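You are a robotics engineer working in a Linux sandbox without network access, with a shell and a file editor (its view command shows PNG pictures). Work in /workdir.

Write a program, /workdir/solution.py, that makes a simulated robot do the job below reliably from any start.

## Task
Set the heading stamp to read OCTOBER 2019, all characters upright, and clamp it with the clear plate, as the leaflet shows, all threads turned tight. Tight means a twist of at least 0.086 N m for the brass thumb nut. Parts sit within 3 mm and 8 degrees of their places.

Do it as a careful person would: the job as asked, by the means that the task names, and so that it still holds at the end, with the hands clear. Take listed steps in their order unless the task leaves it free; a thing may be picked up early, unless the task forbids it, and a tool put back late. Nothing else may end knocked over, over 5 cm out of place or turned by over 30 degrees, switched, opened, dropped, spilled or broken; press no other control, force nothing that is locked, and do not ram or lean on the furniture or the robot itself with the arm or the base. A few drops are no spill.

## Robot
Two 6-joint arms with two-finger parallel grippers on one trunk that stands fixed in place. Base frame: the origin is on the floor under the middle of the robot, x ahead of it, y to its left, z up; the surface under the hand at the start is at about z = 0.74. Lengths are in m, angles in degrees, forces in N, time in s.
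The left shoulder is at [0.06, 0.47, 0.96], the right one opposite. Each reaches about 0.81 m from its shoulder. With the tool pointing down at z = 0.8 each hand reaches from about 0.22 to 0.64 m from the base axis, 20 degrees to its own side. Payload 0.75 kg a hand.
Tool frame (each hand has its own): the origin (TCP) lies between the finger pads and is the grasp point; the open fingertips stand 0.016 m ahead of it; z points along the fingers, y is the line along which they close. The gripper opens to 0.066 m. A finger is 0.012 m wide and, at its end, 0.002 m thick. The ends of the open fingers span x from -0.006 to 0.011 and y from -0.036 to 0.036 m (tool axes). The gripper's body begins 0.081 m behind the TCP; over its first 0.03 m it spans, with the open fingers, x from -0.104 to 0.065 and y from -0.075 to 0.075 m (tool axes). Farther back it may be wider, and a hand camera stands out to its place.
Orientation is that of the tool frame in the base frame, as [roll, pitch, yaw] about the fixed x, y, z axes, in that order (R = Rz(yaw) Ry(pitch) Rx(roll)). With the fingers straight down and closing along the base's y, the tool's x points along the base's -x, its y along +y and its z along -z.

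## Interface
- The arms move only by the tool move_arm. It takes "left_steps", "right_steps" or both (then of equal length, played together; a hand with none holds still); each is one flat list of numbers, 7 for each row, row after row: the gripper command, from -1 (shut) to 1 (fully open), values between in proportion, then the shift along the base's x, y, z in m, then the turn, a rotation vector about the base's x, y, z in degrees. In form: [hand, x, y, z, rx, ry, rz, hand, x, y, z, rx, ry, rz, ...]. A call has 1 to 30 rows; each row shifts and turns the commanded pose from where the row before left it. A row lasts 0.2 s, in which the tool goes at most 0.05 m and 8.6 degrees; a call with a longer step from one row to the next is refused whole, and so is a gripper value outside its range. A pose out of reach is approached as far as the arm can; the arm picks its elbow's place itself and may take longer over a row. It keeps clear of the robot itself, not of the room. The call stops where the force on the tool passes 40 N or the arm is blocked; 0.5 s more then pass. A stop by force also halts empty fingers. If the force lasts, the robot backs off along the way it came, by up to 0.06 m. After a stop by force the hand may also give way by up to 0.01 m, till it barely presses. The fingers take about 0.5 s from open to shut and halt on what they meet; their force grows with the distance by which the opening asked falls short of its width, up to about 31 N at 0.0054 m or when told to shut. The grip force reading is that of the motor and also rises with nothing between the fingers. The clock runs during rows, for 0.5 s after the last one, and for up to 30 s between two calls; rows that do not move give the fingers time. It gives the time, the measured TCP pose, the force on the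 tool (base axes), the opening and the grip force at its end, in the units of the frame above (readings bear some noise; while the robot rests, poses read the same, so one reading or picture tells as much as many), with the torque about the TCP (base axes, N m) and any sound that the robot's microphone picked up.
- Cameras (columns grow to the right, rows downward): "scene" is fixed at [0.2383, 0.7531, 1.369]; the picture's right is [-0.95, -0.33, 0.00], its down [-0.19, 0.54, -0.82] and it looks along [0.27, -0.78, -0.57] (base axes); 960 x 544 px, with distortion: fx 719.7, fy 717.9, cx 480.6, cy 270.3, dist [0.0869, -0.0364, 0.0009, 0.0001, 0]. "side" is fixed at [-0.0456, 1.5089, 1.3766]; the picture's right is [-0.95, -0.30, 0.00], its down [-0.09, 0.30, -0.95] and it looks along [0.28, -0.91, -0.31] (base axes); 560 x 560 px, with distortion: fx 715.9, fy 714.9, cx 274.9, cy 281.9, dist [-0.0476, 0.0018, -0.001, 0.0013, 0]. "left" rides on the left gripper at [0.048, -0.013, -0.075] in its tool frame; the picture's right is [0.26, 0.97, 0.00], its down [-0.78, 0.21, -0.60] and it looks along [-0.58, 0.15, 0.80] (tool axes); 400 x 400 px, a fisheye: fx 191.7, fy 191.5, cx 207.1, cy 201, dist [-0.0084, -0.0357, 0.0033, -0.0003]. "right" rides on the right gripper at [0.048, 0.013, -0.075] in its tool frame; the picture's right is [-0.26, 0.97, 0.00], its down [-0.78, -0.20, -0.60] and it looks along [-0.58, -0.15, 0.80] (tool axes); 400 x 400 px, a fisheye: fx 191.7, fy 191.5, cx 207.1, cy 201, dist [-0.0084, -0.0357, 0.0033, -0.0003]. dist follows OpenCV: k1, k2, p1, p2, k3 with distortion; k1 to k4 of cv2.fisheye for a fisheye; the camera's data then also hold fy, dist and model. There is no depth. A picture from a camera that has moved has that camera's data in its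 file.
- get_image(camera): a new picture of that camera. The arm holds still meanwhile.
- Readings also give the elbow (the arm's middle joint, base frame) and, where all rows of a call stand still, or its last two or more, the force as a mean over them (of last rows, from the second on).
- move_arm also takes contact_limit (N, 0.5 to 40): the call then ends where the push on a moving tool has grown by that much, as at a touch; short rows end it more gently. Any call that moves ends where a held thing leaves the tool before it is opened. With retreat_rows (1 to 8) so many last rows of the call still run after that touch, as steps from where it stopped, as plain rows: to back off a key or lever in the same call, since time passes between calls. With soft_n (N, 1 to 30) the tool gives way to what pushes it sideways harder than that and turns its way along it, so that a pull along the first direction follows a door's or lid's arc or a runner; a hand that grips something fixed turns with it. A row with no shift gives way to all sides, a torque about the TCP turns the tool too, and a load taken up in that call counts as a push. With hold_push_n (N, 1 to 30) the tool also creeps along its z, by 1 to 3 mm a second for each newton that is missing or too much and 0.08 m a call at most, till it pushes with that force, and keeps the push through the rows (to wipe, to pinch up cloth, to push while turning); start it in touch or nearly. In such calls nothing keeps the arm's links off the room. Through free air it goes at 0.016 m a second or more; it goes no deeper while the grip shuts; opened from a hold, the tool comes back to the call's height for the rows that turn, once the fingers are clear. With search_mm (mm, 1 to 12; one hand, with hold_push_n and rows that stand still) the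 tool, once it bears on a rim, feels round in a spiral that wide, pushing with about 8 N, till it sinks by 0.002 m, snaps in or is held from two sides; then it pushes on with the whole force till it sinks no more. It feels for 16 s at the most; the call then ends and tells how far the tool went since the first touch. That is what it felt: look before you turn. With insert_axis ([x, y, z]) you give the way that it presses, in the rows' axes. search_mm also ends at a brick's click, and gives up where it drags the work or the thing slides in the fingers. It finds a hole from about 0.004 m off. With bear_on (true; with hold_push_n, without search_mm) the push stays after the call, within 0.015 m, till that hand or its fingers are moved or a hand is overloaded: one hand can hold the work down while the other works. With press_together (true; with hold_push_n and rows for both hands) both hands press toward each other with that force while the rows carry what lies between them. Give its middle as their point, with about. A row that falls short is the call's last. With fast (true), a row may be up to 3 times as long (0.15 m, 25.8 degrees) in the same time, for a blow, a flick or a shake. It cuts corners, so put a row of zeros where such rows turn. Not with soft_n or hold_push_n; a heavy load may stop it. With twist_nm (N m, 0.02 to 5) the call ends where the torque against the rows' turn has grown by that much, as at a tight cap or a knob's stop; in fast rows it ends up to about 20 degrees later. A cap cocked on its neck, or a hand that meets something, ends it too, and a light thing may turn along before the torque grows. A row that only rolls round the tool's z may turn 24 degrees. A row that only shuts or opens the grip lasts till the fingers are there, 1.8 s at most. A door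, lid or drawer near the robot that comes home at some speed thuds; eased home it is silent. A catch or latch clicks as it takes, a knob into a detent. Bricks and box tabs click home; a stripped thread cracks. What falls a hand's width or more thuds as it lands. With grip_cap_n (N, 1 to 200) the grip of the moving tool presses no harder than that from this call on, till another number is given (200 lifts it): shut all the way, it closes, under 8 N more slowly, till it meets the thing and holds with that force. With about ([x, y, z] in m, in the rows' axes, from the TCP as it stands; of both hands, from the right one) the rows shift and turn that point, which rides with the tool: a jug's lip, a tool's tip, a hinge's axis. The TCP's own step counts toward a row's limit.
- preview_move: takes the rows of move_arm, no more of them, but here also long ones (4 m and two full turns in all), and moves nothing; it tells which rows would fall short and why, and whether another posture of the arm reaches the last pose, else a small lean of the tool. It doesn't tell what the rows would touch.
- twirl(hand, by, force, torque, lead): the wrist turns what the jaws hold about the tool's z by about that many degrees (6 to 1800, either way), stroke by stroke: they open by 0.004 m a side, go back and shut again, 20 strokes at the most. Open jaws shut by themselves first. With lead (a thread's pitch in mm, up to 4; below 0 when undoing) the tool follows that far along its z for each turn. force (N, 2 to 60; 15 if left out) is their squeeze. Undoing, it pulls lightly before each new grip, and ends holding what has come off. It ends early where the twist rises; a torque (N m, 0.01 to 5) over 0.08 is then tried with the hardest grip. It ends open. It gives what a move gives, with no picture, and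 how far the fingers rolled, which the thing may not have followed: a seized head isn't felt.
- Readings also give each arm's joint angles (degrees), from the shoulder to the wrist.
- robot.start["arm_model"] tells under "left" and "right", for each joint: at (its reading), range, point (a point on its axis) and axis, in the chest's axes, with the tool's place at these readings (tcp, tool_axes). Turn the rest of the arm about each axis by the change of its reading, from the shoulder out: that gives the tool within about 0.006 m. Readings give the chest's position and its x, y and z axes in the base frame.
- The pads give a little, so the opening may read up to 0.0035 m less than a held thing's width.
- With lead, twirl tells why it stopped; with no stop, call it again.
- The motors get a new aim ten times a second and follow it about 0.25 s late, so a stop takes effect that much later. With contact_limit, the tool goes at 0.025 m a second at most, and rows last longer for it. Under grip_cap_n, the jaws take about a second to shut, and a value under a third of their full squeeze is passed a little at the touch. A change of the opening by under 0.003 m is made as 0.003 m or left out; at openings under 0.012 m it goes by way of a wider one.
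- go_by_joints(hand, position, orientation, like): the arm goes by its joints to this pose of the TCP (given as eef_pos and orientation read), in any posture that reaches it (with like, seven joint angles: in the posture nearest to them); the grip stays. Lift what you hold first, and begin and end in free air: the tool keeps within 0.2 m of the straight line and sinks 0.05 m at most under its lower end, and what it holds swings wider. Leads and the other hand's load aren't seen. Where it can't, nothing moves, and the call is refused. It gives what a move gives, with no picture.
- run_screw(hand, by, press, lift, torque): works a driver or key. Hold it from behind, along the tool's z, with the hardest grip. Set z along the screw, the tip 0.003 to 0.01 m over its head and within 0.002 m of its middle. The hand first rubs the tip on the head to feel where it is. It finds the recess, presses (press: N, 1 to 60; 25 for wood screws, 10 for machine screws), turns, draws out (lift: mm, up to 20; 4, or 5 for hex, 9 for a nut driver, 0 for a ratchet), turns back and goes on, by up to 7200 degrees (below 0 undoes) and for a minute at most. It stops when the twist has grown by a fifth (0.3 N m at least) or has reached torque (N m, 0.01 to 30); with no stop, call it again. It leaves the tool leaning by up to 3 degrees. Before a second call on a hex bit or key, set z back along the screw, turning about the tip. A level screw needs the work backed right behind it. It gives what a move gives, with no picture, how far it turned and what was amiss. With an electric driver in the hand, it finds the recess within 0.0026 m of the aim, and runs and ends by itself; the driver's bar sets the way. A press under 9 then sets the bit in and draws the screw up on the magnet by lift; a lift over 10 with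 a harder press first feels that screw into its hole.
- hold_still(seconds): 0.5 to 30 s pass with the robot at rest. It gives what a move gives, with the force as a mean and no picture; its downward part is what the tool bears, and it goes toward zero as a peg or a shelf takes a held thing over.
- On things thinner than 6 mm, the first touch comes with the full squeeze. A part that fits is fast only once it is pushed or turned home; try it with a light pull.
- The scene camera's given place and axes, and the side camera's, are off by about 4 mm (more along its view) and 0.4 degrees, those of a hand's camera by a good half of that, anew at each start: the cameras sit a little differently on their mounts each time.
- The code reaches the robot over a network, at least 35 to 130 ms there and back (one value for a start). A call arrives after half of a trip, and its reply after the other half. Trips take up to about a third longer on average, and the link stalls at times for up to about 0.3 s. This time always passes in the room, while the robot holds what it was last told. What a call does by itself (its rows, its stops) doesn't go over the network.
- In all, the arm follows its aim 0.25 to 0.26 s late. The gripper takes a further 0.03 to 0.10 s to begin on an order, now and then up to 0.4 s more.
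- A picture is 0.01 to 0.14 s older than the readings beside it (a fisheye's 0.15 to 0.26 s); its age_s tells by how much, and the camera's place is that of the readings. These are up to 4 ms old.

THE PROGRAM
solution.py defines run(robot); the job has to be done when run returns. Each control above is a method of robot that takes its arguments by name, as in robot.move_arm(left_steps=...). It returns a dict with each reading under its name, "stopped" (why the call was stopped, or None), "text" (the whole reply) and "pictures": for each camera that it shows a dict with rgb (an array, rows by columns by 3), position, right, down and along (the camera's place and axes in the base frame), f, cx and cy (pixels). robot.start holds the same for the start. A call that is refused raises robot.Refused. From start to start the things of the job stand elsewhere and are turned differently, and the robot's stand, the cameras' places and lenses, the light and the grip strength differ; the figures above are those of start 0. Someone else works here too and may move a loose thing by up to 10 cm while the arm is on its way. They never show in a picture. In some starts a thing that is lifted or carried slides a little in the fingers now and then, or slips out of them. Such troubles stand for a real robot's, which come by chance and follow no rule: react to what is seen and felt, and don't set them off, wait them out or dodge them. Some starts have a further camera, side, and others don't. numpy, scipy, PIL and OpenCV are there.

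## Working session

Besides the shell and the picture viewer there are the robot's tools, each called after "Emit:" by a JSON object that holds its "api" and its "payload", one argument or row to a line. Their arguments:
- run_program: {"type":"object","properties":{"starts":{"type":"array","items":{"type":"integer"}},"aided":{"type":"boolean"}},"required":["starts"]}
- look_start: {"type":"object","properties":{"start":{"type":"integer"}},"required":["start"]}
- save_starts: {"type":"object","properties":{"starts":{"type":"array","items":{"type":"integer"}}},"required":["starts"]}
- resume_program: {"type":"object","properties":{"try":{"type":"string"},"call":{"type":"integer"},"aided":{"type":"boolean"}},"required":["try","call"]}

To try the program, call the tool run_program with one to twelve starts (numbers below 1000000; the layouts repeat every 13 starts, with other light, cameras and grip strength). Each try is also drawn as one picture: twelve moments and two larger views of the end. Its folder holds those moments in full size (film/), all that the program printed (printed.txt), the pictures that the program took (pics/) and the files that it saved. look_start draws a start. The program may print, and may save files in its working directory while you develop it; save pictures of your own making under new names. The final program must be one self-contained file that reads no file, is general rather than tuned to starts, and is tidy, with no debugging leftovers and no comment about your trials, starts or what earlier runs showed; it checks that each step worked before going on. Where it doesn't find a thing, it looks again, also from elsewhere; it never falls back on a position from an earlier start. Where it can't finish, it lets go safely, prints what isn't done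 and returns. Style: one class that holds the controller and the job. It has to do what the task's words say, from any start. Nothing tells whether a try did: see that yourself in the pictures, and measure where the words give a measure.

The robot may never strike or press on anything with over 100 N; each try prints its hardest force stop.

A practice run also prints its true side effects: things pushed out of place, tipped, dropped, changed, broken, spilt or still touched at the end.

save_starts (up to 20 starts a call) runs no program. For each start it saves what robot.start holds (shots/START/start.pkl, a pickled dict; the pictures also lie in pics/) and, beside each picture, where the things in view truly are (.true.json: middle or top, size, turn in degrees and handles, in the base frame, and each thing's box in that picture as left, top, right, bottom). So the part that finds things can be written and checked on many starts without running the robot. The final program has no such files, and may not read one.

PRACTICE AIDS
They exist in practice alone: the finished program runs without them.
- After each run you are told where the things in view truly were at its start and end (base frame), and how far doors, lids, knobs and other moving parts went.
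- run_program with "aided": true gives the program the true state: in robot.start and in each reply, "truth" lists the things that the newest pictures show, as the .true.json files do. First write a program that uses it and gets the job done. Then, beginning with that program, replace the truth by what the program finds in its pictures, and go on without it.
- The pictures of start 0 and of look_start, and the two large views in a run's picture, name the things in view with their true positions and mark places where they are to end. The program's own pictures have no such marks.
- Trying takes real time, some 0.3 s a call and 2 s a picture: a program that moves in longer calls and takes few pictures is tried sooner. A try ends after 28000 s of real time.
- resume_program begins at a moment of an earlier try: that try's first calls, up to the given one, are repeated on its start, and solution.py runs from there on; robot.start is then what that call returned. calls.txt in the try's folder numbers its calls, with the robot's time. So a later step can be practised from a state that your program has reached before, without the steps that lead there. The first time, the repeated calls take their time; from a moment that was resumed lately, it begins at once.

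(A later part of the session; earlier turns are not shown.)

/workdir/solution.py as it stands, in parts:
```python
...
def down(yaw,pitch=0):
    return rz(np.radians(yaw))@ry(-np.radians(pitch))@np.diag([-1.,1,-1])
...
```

View /workdir/view/a.png

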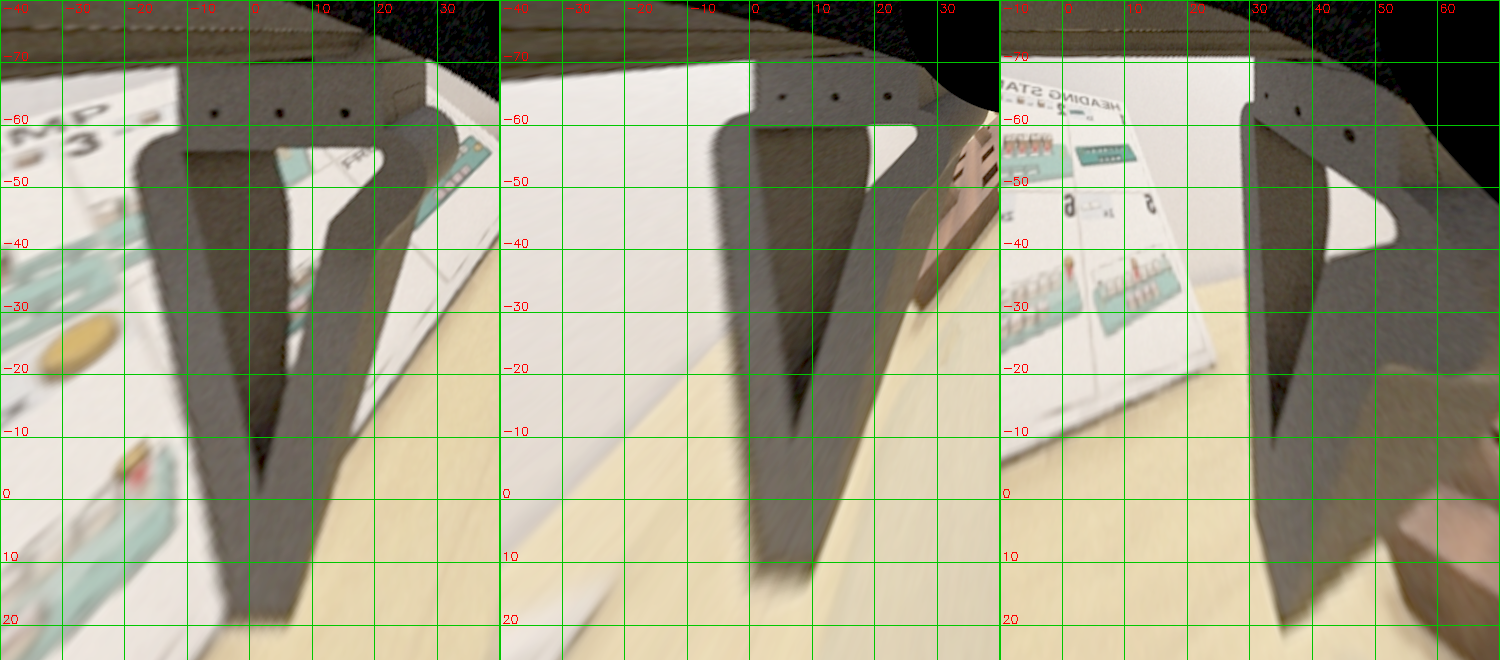

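```bash
cd /workdir; mkdir -p src; cat > src/a_base.py <<'E'
"""Sets the heading stamp to OCTOBER 2019 and clamps it with the clear plate."""
import itertools
from types import SimpleNamespace

import cv2
import numpy as np
from scipy import ndimage, optimize
from scipy.spatial.transform import Rotation

deg = np.radians
UP = np.array([0.0, 0.0, 1.0])
HANDS = ("left", "right")

# The arms (m, rad).
UPPER_ARM = np.array([0.05955, 0.0, 0.3])
FOREARM, WRIST_TO_TCP = 0.3, 0.1997
FLANGE = np.array([[0.0, 0, 1], [0, 1, 0], [-1, 0, 0]])
JOINT_LOW = deg([-100, -100, -85, -100, 12, -170])
JOINT_HIGH = deg([100, 68, 85, 100, 120, 170])
WRIST_REACH = 0.598
SLIDING_LEAD = deg([0.10, 0.72, 0.42, 0.14, 0.18, 0.12])  # how far a joint trails its aim
STICKING_LEAD = deg([0.45, 1.25, 0.95, 0.60, 0.70, 0.55])
FULL_OPENING = 0.066
TABLE = 0.74


# ---------------------------------------------------------------- geometry

def spin(vector):
    return Rotation.from_rotvec(vector).as_matrix()


def spin_of(matrix):
    return Rotation.from_matrix(matrix).as_rotvec()


def about(axis, angle):
    """Rotation about the x (0), y (1) or z (2) axis."""
    i, j = (axis + 1) % 3, (axis + 2) % 3
    matrix = np.eye(3)
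    matrix[i, i] = matrix[j, j] = np.cos(angle)
    matrix[j, i] = np.sin(angle)
    matrix[i, j] = -matrix[j, i]
    return matrix


def pose(position, rotation=None):
    matrix = np.eye(4)
    matrix[:3, 3] = position
    if rotation is not None:
        matrix[:3, :3] = rotation
    return matrix


def nudge(six):
    """The pose of a shift and a rotation vector."""
    return pose(six[:3], spin(six[3:]))


def standing(xy, yaw=0.0, z=TABLE):
    return pose([xy[0], xy[1], z], about(2, yaw))


def inverse(matrix):
    return pose(-matrix[:3, :3].T @ matrix[:3, 3], matrix[:3, :3].T)


def apply(matrix, points):
    return np.asarray(points, float) @ matrix[:3, :3].T + matrix[:3, 3]


def shifted(matrix, shift):
    return pose(matrix[:3, 3] + shift, matrix[:3, :3])


def yaw_of(matrix):
    return np.arctan2(matrix[1, 0] - matrix[0, 1], matrix[0, 0] + matrix[1, 1])


def wrap(angle, period=2 * np.pi):
    return (angle + period / 2) % period - period / 2


def bearing(vector):
    return np.arctan2(vector[1], vector[0])


def norm(vector):
    return np.linalg.norm(vector, axis=-1)


def unit(vector):
    return vector / (norm(vector)[..., None] + 1e-12)


def pointing(heading, lean=0.0):
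    """Fingers down, leaning toward the heading; the hand camera is on the side away from it."""
    return about(2, heading) @ about(1, -lean) @ np.diag([-1.0, 1, -1])


def forward(shoulder, q):
    """The tool's pose at these joint angles."""
    upper = about(2, q[0]) @ about(1, q[1])
    fore = upper @ about(1, q[2])
    hand = fore @ about(0, q[3]) @ about(1, q[4]) @ about(0, q[5])
    tcp = shoulder + upper @ UPPER_ARM + fore[:, 0] * FOREARM + hand[:, 0] * WRIST_TO_TCP
    return pose(tcp, hand @ FLANGE)


def backward(shoulder, tool):
    """The joint angles for a tool pose (elbow up), and the wrist's distance from the shoulder."""
    wrist = tool[:3, 3] - tool[:3, 2] * WRIST_TO_TCP - shoulder
    out, distance, upper = np.hypot(*wrist[:2]), norm(wrist), norm(UPPER_ARM)
    cosine = (upper ** 2 + distance ** 2 - FOREARM ** 2) / (2 * upper * distance)
    rise = np.arctan2(wrist[2], out) + np.arccos(np.clip(cosine, -1, 1))
    fall = np.arctan2(upper * np.sin(rise) - wrist[2], out - upper * np.cos(rise))
    q0, q1 = bearing(wrist), np.arctan2(UPPER_ARM[2], UPPER_ARM[0]) - rise
    m = (about(2, q0) @ about(1, fall)).T @ tool[:3, :3] @ FLANGE.T
    q = [q0, q1, fall - q1, np.arctan2(m[1, 0], -m[2, 0]), np.arccos(np.clip(m[0, 0], -1, 1)),
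         np.arctan2(m[0, 1], m[0, 2])]
    return np.array(q), distance


# ---------------------------------------------------------------- cameras

def make_view(picture):
    axes = np.array([picture["right"], picture["down"], picture["along"]], float).T
    return SimpleNamespace(
        rgb=np.asarray(picture["rgb"], np.float32)[..., :3],
        pose=pose(picture["position"], Rotation.from_matrix(axes).as_matrix()),
        focal=np.array([picture["f"], picture.get("fy", picture["f"])]),
        centre=np.array([picture["cx"], picture["cy"]]),
        dist=np.r_[picture.get("dist", []), np.zeros(5)][:5],
        fisheye=picture.get("model") == "fisheye")


def project(view, points, camera=None):
    """The pixels at which points show, as seen from the view's own or another camera pose."""
    camera = view.pose if camera is None else camera
    x, y, z = np.moveaxis((np.asarray(points) - camera[:3, 3]) @ camera[:3, :3], -1, 0)
    k = view.dist
    if view.fisheye:
        radius = np.hypot(x, y) + 1e-12
        angle = np.minimum(np.arctan2(radius, z), 1.5)
        a2 = angle * angle
        scale = angle * (1 + a2 * (k[0] + a2 * (k[1] + a2 * (k[2] + a2 * k[3])))) / radius
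        x, y = x * scale, y * scale
    else:
        x, y = x / np.maximum(z, 1e-3), y / np.maximum(z, 1e-3)
        r2 = np.minimum(x * x + y * y, 1.6)
        scale = 1 + r2 * (k[0] + r2 * (k[1] + r2 * k[4]))
        x, y = (x * scale + 2 * k[2] * x * y + k[3] * (r2 + 2 * x * x),
                y * scale + 2 * k[3] * x * y + k[2] * (r2 + 2 * y * y))
    return np.stack([x, y], -1) * view.focal + view.centre


def rays(view, pixels):
    """Unit directions through pixels, in the camera's axes."""
    flat = ((np.asarray(pixels, float) - view.centre) / view.focal).reshape(-1, 1, 2)
    if view.fisheye:
        flat = cv2.fisheye.undistortPoints(flat, np.eye(3), view.dist[:4])
    else:
        flat = cv2.undistortPoints(flat, np.eye(3), view.dist)
    directions = unit(np.c_[flat.reshape(-1, 2), np.ones(len(flat))])
    return directions.reshape(np.shape(pixels)[:-1] + (3,))


def on_level(camera, directions, z):
    """Where rays from a camera meet the level z."""
    directions = directions @ camera[:3, :3].T
    return camera[:3, 3] + directions * ((z - camera[2, 3]) / np.minimum(directions[..., 2], -1e-3))[..., None]


def sample(image, pixels, mode=cv2.INTER_LINEAR):
    """Image values at a list or a grid of pixels."""
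    grid = np.asarray(pixels, np.float32)
    if grid.ndim == 2:
        return cv2.remap(image, grid[None], None, mode)[0]
    return cv2.remap(image, grid, None, mode)

E
cat > src/m_motion.py <<'E'

class StampSetter:
    """Drives the two arms and does the job."""

    def __init__(self, robot):
        self.robot = robot
        start = robot.start
        self.arms = {}
        for hand in HANDS:
            shoulder = np.array(start["arm_model"][hand]["point"][1]) + np.round(start["chest position"], 3)
            self.arms[hand] = SimpleNamespace(
                name=hand, shoulder=shoulder, lead=np.zeros(6), offsets=np.zeros(6),
                opening=FULL_OPENING)
        self.take_readings(start)

    # ------------------------------------------------------------ moving

    def take_readings(self, reply):
        for hand, arm in self.arms.items():
            axes = Rotation.from_euler("xyz", reply[hand + "_orientation"], degrees=True).as_matrix()
            arm.read = pose(reply[hand + "_eef_pos"], axes)
            arm.q = backward(arm.shoulder, arm.read)[0]
            arm.width = reply[hand + "_gripper_width"]
        return reply

    def tool(self, arm):
        """The best estimate of where the tool truly is."""
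        return forward(arm.shoulder, arm.q + arm.offsets)

    def joints_for(self, arm, tool):
        return backward(arm.shoulder, tool)[0] - arm.offsets

    def reaches(self, arm, tool):
        q, distance = backward(arm.shoulder, tool)
        return distance < WRIST_REACH and np.all(q > JOINT_LOW) and np.all(q < JOINT_HIGH)

    def follow(self, arm, path, stride=0.045, rest=0, touching=False, **options):
        """Runs through joint readings; each joint is aimed ahead by what its friction swallows."""
        aim, anchor, lead = arm.q + arm.lead, arm.q.copy(), arm.lead.copy()
        run = np.zeros(6)
        grip = float(np.clip(2 * arm.opening / FULL_OPENING - 1, -1, 1))
        rows = []
        for q in path:
            step = q - anchor
            moves, sign = np.abs(step) > deg(0.07), np.sign(step)
            lead = np.where(moves, sign * np.clip(sign * lead, SLIDING_LEAD, STICKING_LEAD), lead)
            run = np.where(moves, np.where(run * step > 0, run, 0) + step, run)
            anchor = np.where(moves, q, anchor)
            before, after = forward(arm.shoulder, aim), forward(arm.shoulder, q + lead)
            shift, turn = after[:3, 3] - before[:3, 3], spin_of(after[:3, :3] @ before[:3, :3].T)
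            count = int(max(norm(shift) / stride, norm(turn) / deg(8.4))) + 1
            rows += [[grip, *(shift / count), *np.degrees(turn / count)]] * count
            aim = q + lead
        rows += [[grip] + [0.0] * 6] * rest
        for first in range(0, len(rows), 30):
            steps = [float(value) for row in rows[first:first + 30] for value in row]
            reply = self.take_readings(self.robot.move_arm(**{arm.name + "_steps": steps}, **options))
            if reply["stopped"]:
                arm.lead = np.zeros(6)
                return False
        arm.lead = aim - arm.q
        if not touching:
            arm.lead = np.where(np.abs(run) > deg(2.5), np.sign(run) * SLIDING_LEAD,
                                np.clip(arm.lead, -STICKING_LEAD, STICKING_LEAD))
        return True

    def line(self, arm, q_from, goal, stride=0.04):
        """Joint readings along a straight line; the wrist turns the way its joints allow."""
        q_to = self.joints_for(arm, goal)
        start = forward(arm.shoulder, q_from + arm.offsets)
        turn = max(np.abs(q_to - q_from)[3:].max(), norm(spin_of(goal[:3, :3] @ start[:3, :3].T)))
        count = int(max(norm(goal[:3, 3] - start[:3, 3]) / stride, turn / deg(7.5))) + 1
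        path = []
        for share in np.arange(1, count + 1) / count:
            q = q_from + share * (q_to - q_from)
            tool = forward(arm.shoulder, q + arm.offsets)
            tool[:3, 3] = start[:3, 3] + share * (goal[:3, 3] - start[:3, 3])
            straight, distance = backward(arm.shoulder, tool)
            usable = distance < WRIST_REACH + 0.003 and abs(straight[5] - q[5]) < 1.0
            path.append(straight - arm.offsets if usable else q)
        return path

    def move(self, arm, *goals, stride=0.04, **options):
        path = [arm.q]
        for goal in goals:
            path += self.line(arm, path[-1], goal, stride)
        return self.follow(arm, path[1:], **options)

    def settle(self, arm, goal, side=0.001, height=0.002, turn=deg(1.0), tip=(0, 0, 0.016), tries=8):
        """Corrects the aim until a point of the tool rests where the goal puts it."""
        for attempt in range(tries + 1):
            tool = self.tool(arm)
            error = apply(tool, tip) - apply(goal, tip)
            twist = spin_of(tool[:3, :3] @ goal[:3, :3].T)
            if norm(error[:2]) < side and abs(error[2]) < height and abs(twist[2]) < turn:
                return True
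            if attempt < tries:
                self.move(arm, goal)
        return False

    def set_opening(self, arm, opening, **options):
        arm.opening = opening
        grip = float(np.clip(2 * opening / FULL_OPENING - 1, -1, 1))
        self.take_readings(self.robot.move_arm(**{arm.name + "_steps": [grip] + [0.0] * 6}, **options))

    def travel(self, arm, goal, level=0.84):
        """Up to a safe level, across and down."""
        here = self.tool(arm)
        if norm(goal[:2, 3] - here[:2, 3]) < 0.01 and norm(spin_of(goal[:3, :3] @ here[:3, :3].T)) < 0.1:
            return self.move(arm, goal)
        stops = [shifted(p, UP * (level - p[2, 3])) for p in (here, goal) if p[2, 3] < level - 0.004]
        return self.move(arm, *stops, goal)

    def park(self, arm):
        self.travel(arm, pose([0.33, arm.shoulder[1] * 0.95, 0.98], pointing(0)))

    def look_pose(self, arm, target, distance, heading=None):
        """A tool pose from which the hand camera sees the target clear of the fingers."""
        outward = bearing(target - arm.shoulder)
        for lean in deg(np.arange(0, 61, 4)):
            axes = pointing(outward if heading is None else heading, lean)
            tool = pose(target - axes @ [0.048 - 0.18 * distance, 0, distance - 0.075], axes)
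            if self.reaches(arm, tool):
                return tool
        return None
E
cat > src/dev_collect.py <<'E'

import pickle
def run(robot):
    s=StampSetter(robot); shots=[]; things={}
    def note(r):
        for t in r.get('truth',[]) if isinstance(r.get('truth'),list) else r.get('truth',{}).get('things',[]): things[(t['name'],round(t['centre'][0],2),round(t['centre'][1],2))]=t
    note(robot.start)
    def shot(cam,tag):
        r=robot.get_image(camera=cam); note(r)
        a=s.arms.get(cam)
        shots.append(dict(tag=tag,cam=cam,pic=r['pictures'][cam],read=a and a.read,q=a and a.q,width=a and a.width,lead=a and a.lead))
    for a in s.arms.values(): s.park(a)
    shot('scene','scene')
    rng=np.random.default_rng(int(robot.start['left_eef_pos'][0]*1e4))
    for a,ys in ((s.arms['left'],(.32,.1)),(s.arms['right'],(-.44,-.22,-.02))):
        for k,y in enumerate(ys):
            for x in (.31,.48,.65)[::1-2*(k%2)]:
                T=s.look_pose(a,np.array([x,y,TABLE+.02]),.23,0.) if x<.4 else s.look_pose(a,np.array([x,y,TABLE+.02]),.23)
                s.travel(a,T); shot(a.name,'survey')
        todo=[t for t in list(things.values()) if min(s.arms.values(),key=lambda b:norm(np.array(t['centre'][:2])-b.shoulder[:2])) is a]
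        while todo:
            t=min(todo,key=lambda t:norm(np.array(t['centre'])-s.tool(a)[:3,3])); todo.remove(t)
            c=np.array([*t['centre'][:2],.773])
            for rep in range(4 if 'frame' in t['name'] else 2 if 'plate' in t['name'] or t['foot_top_z'][1]<.76 else 1):
                T=None
                for k in range(5):
                    if T is None or T[2,2]>-.9: T=s.look_pose(a,c,.14,bearing(c-a.shoulder)+rng.uniform(-1.6,1.6)*(k<4))
                if T is None: print('no view',t);continue
                s.travel(a,T); e0=s.tool(a)[:3,3]-T[:3,3]
                if rep==0:
                    n=0
                    while not s.settle(a,T,.0005,.0015,deg(.6),tries=0) and n<12: s.move(a,T);n+=1
                    print(a.name,'first err',np.round(e0*1e3,1),'tries',n,'reach',round(backward(a.shoulder,T)[1],3))
                shot(a.name,t['name'])
        s.park(a)
    pickle.dump((shots,list(things.values()),{h:a.shoulder for h,a in s.arms.items()}),open('log.pkl','wb'))
E
cat src/a_base.py src/m_motion.py src/dev_collect.py > solution.py
```

```text
(no output)
```

Emit:
{"api": "run_program", "payload": {
  "starts": [1,4],
  "aided": true
}}

```text
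start 1: the program ran to its end; ended at 220 s after 256 calls; force stops 0; side effects: none; picture: runs/006_start1/film.png
truly, at the start (base frame, m): stamp frame middle [0.519, -0.138, 0.765], turned 6.0 degrees; letter o peg middle [0.382, -0.177, 0.756], turned 18.0 degrees; letter c peg middle [0.418, -0.004, 0.756], turned -104.0 degrees; letter t peg middle [0.488, -0.065, 0.756], turned -84.0 degrees; letter o peg middle [0.622, 0.04, 0.756], turned -2.0 degrees; letter b peg middle [0.363, -0.111, 0.756], turned -149.0 degrees; letter e peg middle [0.653, -0.124, 0.756], turned 41.0 degrees; letter r peg middle [0.631, 0.088, 0.756], turned -130.0 degrees; figure two peg middle [0.603, -0.392, 0.756], turned -31.0 degrees; figure zero peg middle [0.323, -0.392, 0.756], turned 148.0 degrees; figure one peg middle [0.535, -0.343, 0.756], turned -141.0 degrees; figure nine peg middle [0.294, -0.343, 0.748], turned 19.0 degrees; clear clamp plate middle [0.314, 0.108, 0.753], turned 97.0 degrees; brass thumb nut middle [0.536, -0.265, 0.747], turned -47.0 degrees; brass thumb nut middle [0.556, -0.452, 0.747], turned -44.0 degrees; figure three peg middle [0.392, -0.336, 0.764], turned 166.0 degrees
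truly, at the end (base frame, m): stamp frame middle [0.519, -0.138, 0.765], turned 6.0 degrees; letter o peg middle [0.382, -0.177, 0.756], turned 18.0 degrees; letter c peg middle [0.418, -0.004, 0.756], turned -104.0 degrees; letter t peg middle [0.488, -0.065, 0.756], turned -84.0 degrees; letter o peg middle [0.622, 0.04, 0.756], turned -2.0 degrees; letter b peg middle [0.363, -0.111, 0.756], turned -149.0 degrees; letter e peg middle [0.653, -0.124, 0.756], turned 41.0 degrees; letter r peg middle [0.631, 0.088, 0.756], turned -130.0 degrees; figure two peg middle [0.603, -0.392, 0.756], turned -31.0 degrees; figure zero peg middle [0.323, -0.392, 0.756], turned 148.0 degrees; figure one peg middle [0.535, -0.343, 0.756], turned -141.0 degrees; figure nine peg middle [0.294, -0.343, 0.748], turned 19.0 degrees; clear clamp plate middle [0.314, 0.108, 0.753], turned 97.0 degrees; brass thumb nut middle [0.536, -0.265, 0.747], turned -47.0 degrees; brass thumb nut middle [0.556, -0.452, 0.747], turned -44.0 degrees; figure three peg middle [0.392, -0.336, 0.764], turned 166.0 degrees
left first err [0.5 0.  0.5] tries 12 reach 0.461
left first err [ 0.5  5.1 -7. ] tries 9 reach 0.586
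left first err [0.3 1.1 0.4] tries 3 reach 0.59
left first err [-1.6  1.8 -5.9] tries 1 reach 0.587
left first err [-0.7  1.1 -1.9] tries 12 reach 0.589
left first err [ 0.1  2.4 -3.8] tries 5 reach 0.586
right first err [-3.7 -0.5 -4.5] tries 11 reach 0.585
right first err [-1.8  3.3  5. ] tries 1 reach 0.588
right first err [ 0.8 -0.5  6.5] tries 8 reach 0.581
right first err [0.1 0.5 1.4] tries 12 reach 0.593
right first err [ 0.1  4.  12. ] tries 12 reach 0.498
right first err [-0.1  2.7  3.8] tries 12 reach 0.455
right first err [ 1.5 -0.7  1. ] tries 12 reach 0.441
right first err [-1.9 -1.1  1.1] tries 1 reach 0.388
right first err [0.5 0.2 5.7] tries 8 reach 0.291
right first err [ 0.4 -0.1  0.9] tries 0 reach 0.286
right first err [-1.9  1.3 -8.1] tries 12 reach 0.517
right first err [ 0.1 -2.6 -0.6] tries 12 reach 0.566
right first err [2.2 0.5 3. ] tries 12 reach 0.52
right first err [0.  1.6 2.8] tries 12 reach 0.545
no view {'name': 'stamp leaflet', 'centre': [0.8, -0.069, 0.873], 'size': [0.42, 0.193, 0.265], 'yaw': -86.0, 'tilt': 0, 'foot_top_z': [0.74, 1.005]}

start 4: the program ran to its end; ended at 197 s after 204 calls; force stops 0; side effects: none; picture: runs/006_start4/film.png
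truly, at the start (base frame, m): stamp frame middle [0.414, -0.106, 0.765], turned 51.0 degrees; letter o peg middle [0.397, 0.044, 0.756], turned 121.0 degrees; letter c peg middle [0.538, -0.048, 0.756], turned -67.0 degrees; letter t peg middle [0.554, 0.269, 0.756], turned 157.0 degrees; letter o peg middle [0.426, 0.2, 0.756], turned -175.0 degrees; letter b peg middle [0.65, 0.029, 0.756], turned 149.0 degrees; letter e peg middle [0.617, 0.072, 0.756], turned -4.0 degrees; letter r peg middle [0.559, -0.09, 0.756], turned -156.0 degrees; figure two peg middle [0.399, -0.393, 0.748], turned 78.0 degrees; figure zero peg middle [0.6, -0.381, 0.756], turned -56.0 degrees; figure one peg middle [0.388, -0.32, 0.756], turned -133.0 degrees; figure nine peg middle [0.467, -0.276, 0.756], turned 69.0 degrees; clear clamp plate middle [0.623, -0.146, 0.753], turned -95.0 degrees; brass thumb nut middle [0.542, -0.2, 0.747], turned 32.0 degrees; brass thumb nut middle [0.342, -0.279, 0.747], turned -73.0 degrees; letter m peg middle [0.478, 0.053, 0.764], turned -90.0 degrees
truly, at the end (base frame, m): stamp frame middle [0.414, -0.106, 0.765], turned 51.0 degrees; letter o peg middle [0.397, 0.044, 0.756], turned 121.0 degrees; letter c peg middle [0.538, -0.048, 0.756], turned -67.0 degrees; letter t peg middle [0.554, 0.269, 0.756], turned 157.0 degrees; letter o peg middle [0.426, 0.2, 0.756], turned -175.0 degrees; letter b peg middle [0.65, 0.029, 0.756], turned 149.0 degrees; letter e peg middle [0.617, 0.072, 0.756], turned -4.0 degrees; letter r peg middle [0.559, -0.09, 0.756], turned -156.0 degrees; figure two peg middle [0.399, -0.393, 0.748], turned 78.0 degrees; figure zero peg middle [0.6, -0.381, 0.756], turned -56.0 degrees; figure one peg middle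 [0.388, -0.32, 0.756], turned -133.0 degrees; figure nine peg middle [0.467, -0.276, 0.756], turned 69.0 degrees; clear clamp plate middle [0.623, -0.146, 0.753], turned -95.0 degrees; brass thumb nut middle [0.542, -0.2, 0.747], turned 32.0 degrees; brass thumb nut middle [0.342, -0.279, 0.747], turned -73.0 degrees; figure three peg middle [0.499, -0.423, 0.764], turned 178.0 degrees
left first err [ 0.5  1.9 -4.1] tries 4 reach 0.571
left first err [ 0.5 -1.8 -1.7] tries 9 reach 0.597
left first err [-0.6 -0.3  7.7] tries 6 reach 0.589
left first err [ 1.4  4.6 -5.7] tries 12 reach 0.583
left first err [-0.8 -2.9  3.3] tries 12 reach 0.585
left first err [ 0.2 -3.3  7.3] tries 8 reach 0.588
left first err [1.4 0.6 2.8] tries 1 reach 0.476
left first err [1.7 1.3 0.6] tries 4 reach 0.551
right first err [-0.5  2.   8.7] tries 1 reach 0.591
right first err [1.2 2.5 0.5] tries 5 reach 0.591
right first err [ 1.3 -1.1 -1.1] tries 2 reach 0.597
right first err [-3.3  0.6 -4.6] tries 5 reach 0.573
right first err [-2.3  0.9 -7.1] tries 4 reach 0.458
right first err [-1.6  1.5 -0.2] tries 12 reach 0.473
right first err [-0.9  0.6 -2. ] tries 2 reach 0.463
right first err [-0.6  1.6 -4.8] tries 12 reach 0.561
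right first err [-1.1 -0.4  9.6] tries 3 reach 0.378
right first err [ 1.7 -0.2 -1.3] tries 2 reach 0.374
right first err [-0.9 -0.2 -0.1] tries 3 reach 0.356
right first err [-1.7  1.  -4.9] tries 8 reach 0.535
no view {'name': 'stamp leaflet', 'centre': [0.799, -0.131, 0.873], 'size': [0.42, 0.193, 0.265], 'yaw': -91.0, 'tilt': 0, 'foot_top_z': [0.74, 1.005]}
```

```bash
cd /workdir; python3 - <<'E'
s=open('src/m_motion.py').read()
a=s.index('    def settle(');b=s.index('    def set_opening')
s=s[:a]+'''    def settle(self, arm, goal, side=0.001, height=0.002, turn=deg(1.0), tip=(0, 0, 0.016), tries=10):
        """Corrects until a point of the tool rests where the goal puts it.

        Joints break loose in jumps, so small errors are taken out by as few of them as will do.
        """
        limits = np.array([side, side, height, turn])

        def error_at(q):
            tool = forward(arm.shoulder, q + arm.offsets)
            miss = about(2, -arm.q[0]) @ (apply(goal, tip) - apply(tool, tip))
            return np.r_[miss, spin_of(goal[:3, :3] @ tool[:3, :3].T)[2]]

        for attempt in range(tries):
            error = error_at(arm.q)
            lean = norm(np.cross(goal[:3, 2], self.tool(arm)[:3, 2]))
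            if np.all(np.abs(error) < limits) and (lean < deg(1.5) or attempt > 1):
                return True
            if norm(error[:2]) > 0.005 or abs(error[2]) > 0.005 or lean > deg(1.5) and attempt < 2:
                self.move(arm, goal)
                continue
            joints = [4, 3, 1, 5]
            effect = np.array([(error - error_at(arm.q + 1e-4 * np.eye(6)[j])) / 1e-4 for j in joints]).T
            step = np.zeros(4)
            for k in (2, 0, 1, 3):
                left = error[k] - effect[k] @ step
                if abs(left) > 0.9 * limits[k]:
                    step[k] = np.clip(0.85 * left / effect[k, k], -deg(3), deg(3))
            q = arm.q.copy()
            q[joints] += step
            self.follow(arm, [q])
        return bool(np.all(np.abs(error_at(arm.q)) < limits))

'''+s[b:]
open('src/m_motion.py','w').write(s)
s=open('src/a_base.py').read()
s=s.replace('deg([0.10, 0.72, 0.42, 0.14, 0.18, 0.12])','deg([0.03, 0.68, 0.42, 0.12, 0.15, 0.10])')
open('src/a_base.py','w').write(s)
s=open('src/dev_collect.py').read()
a=s.index('                    n=0');b=s.index('                shot(a.name,t[')
s=s[:a]+'''                    n0=len(calls); ok=s.settle(a,T,.0006,.0015,deg(.6),tries=12); stats.append(len(calls)-n0)
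                    if not ok: print('unsettled',np.round((s.tool(a)[:3,3]-T[:3,3])*1e3,1))
'''+s[b:]
s=s.replace("    def note(r):","""    calls=[];stats=[];f0=s.follow
    def follow(arm,path,**k):
        q0,l0=arm.q.copy(),arm.lead.copy(); r=f0(arm,path,**k); calls.append((arm.name,q0,l0,path,arm.q.copy(),arm.lead.copy())); return r
    s.follow=follow
    def note(r):""")
s=s.replace("    pickle.dump((shots","    print(stats); pickle.dump(calls,open('calls.pkl','wb'))\n    pickle.dump((shots").replace("print('no view',t);","")
open('src/dev_collect.py','w').write(s)
E
cat src/a_base.py src/m_motion.py src/dev_collect.py > solution.py
```

```text
(no output)
```

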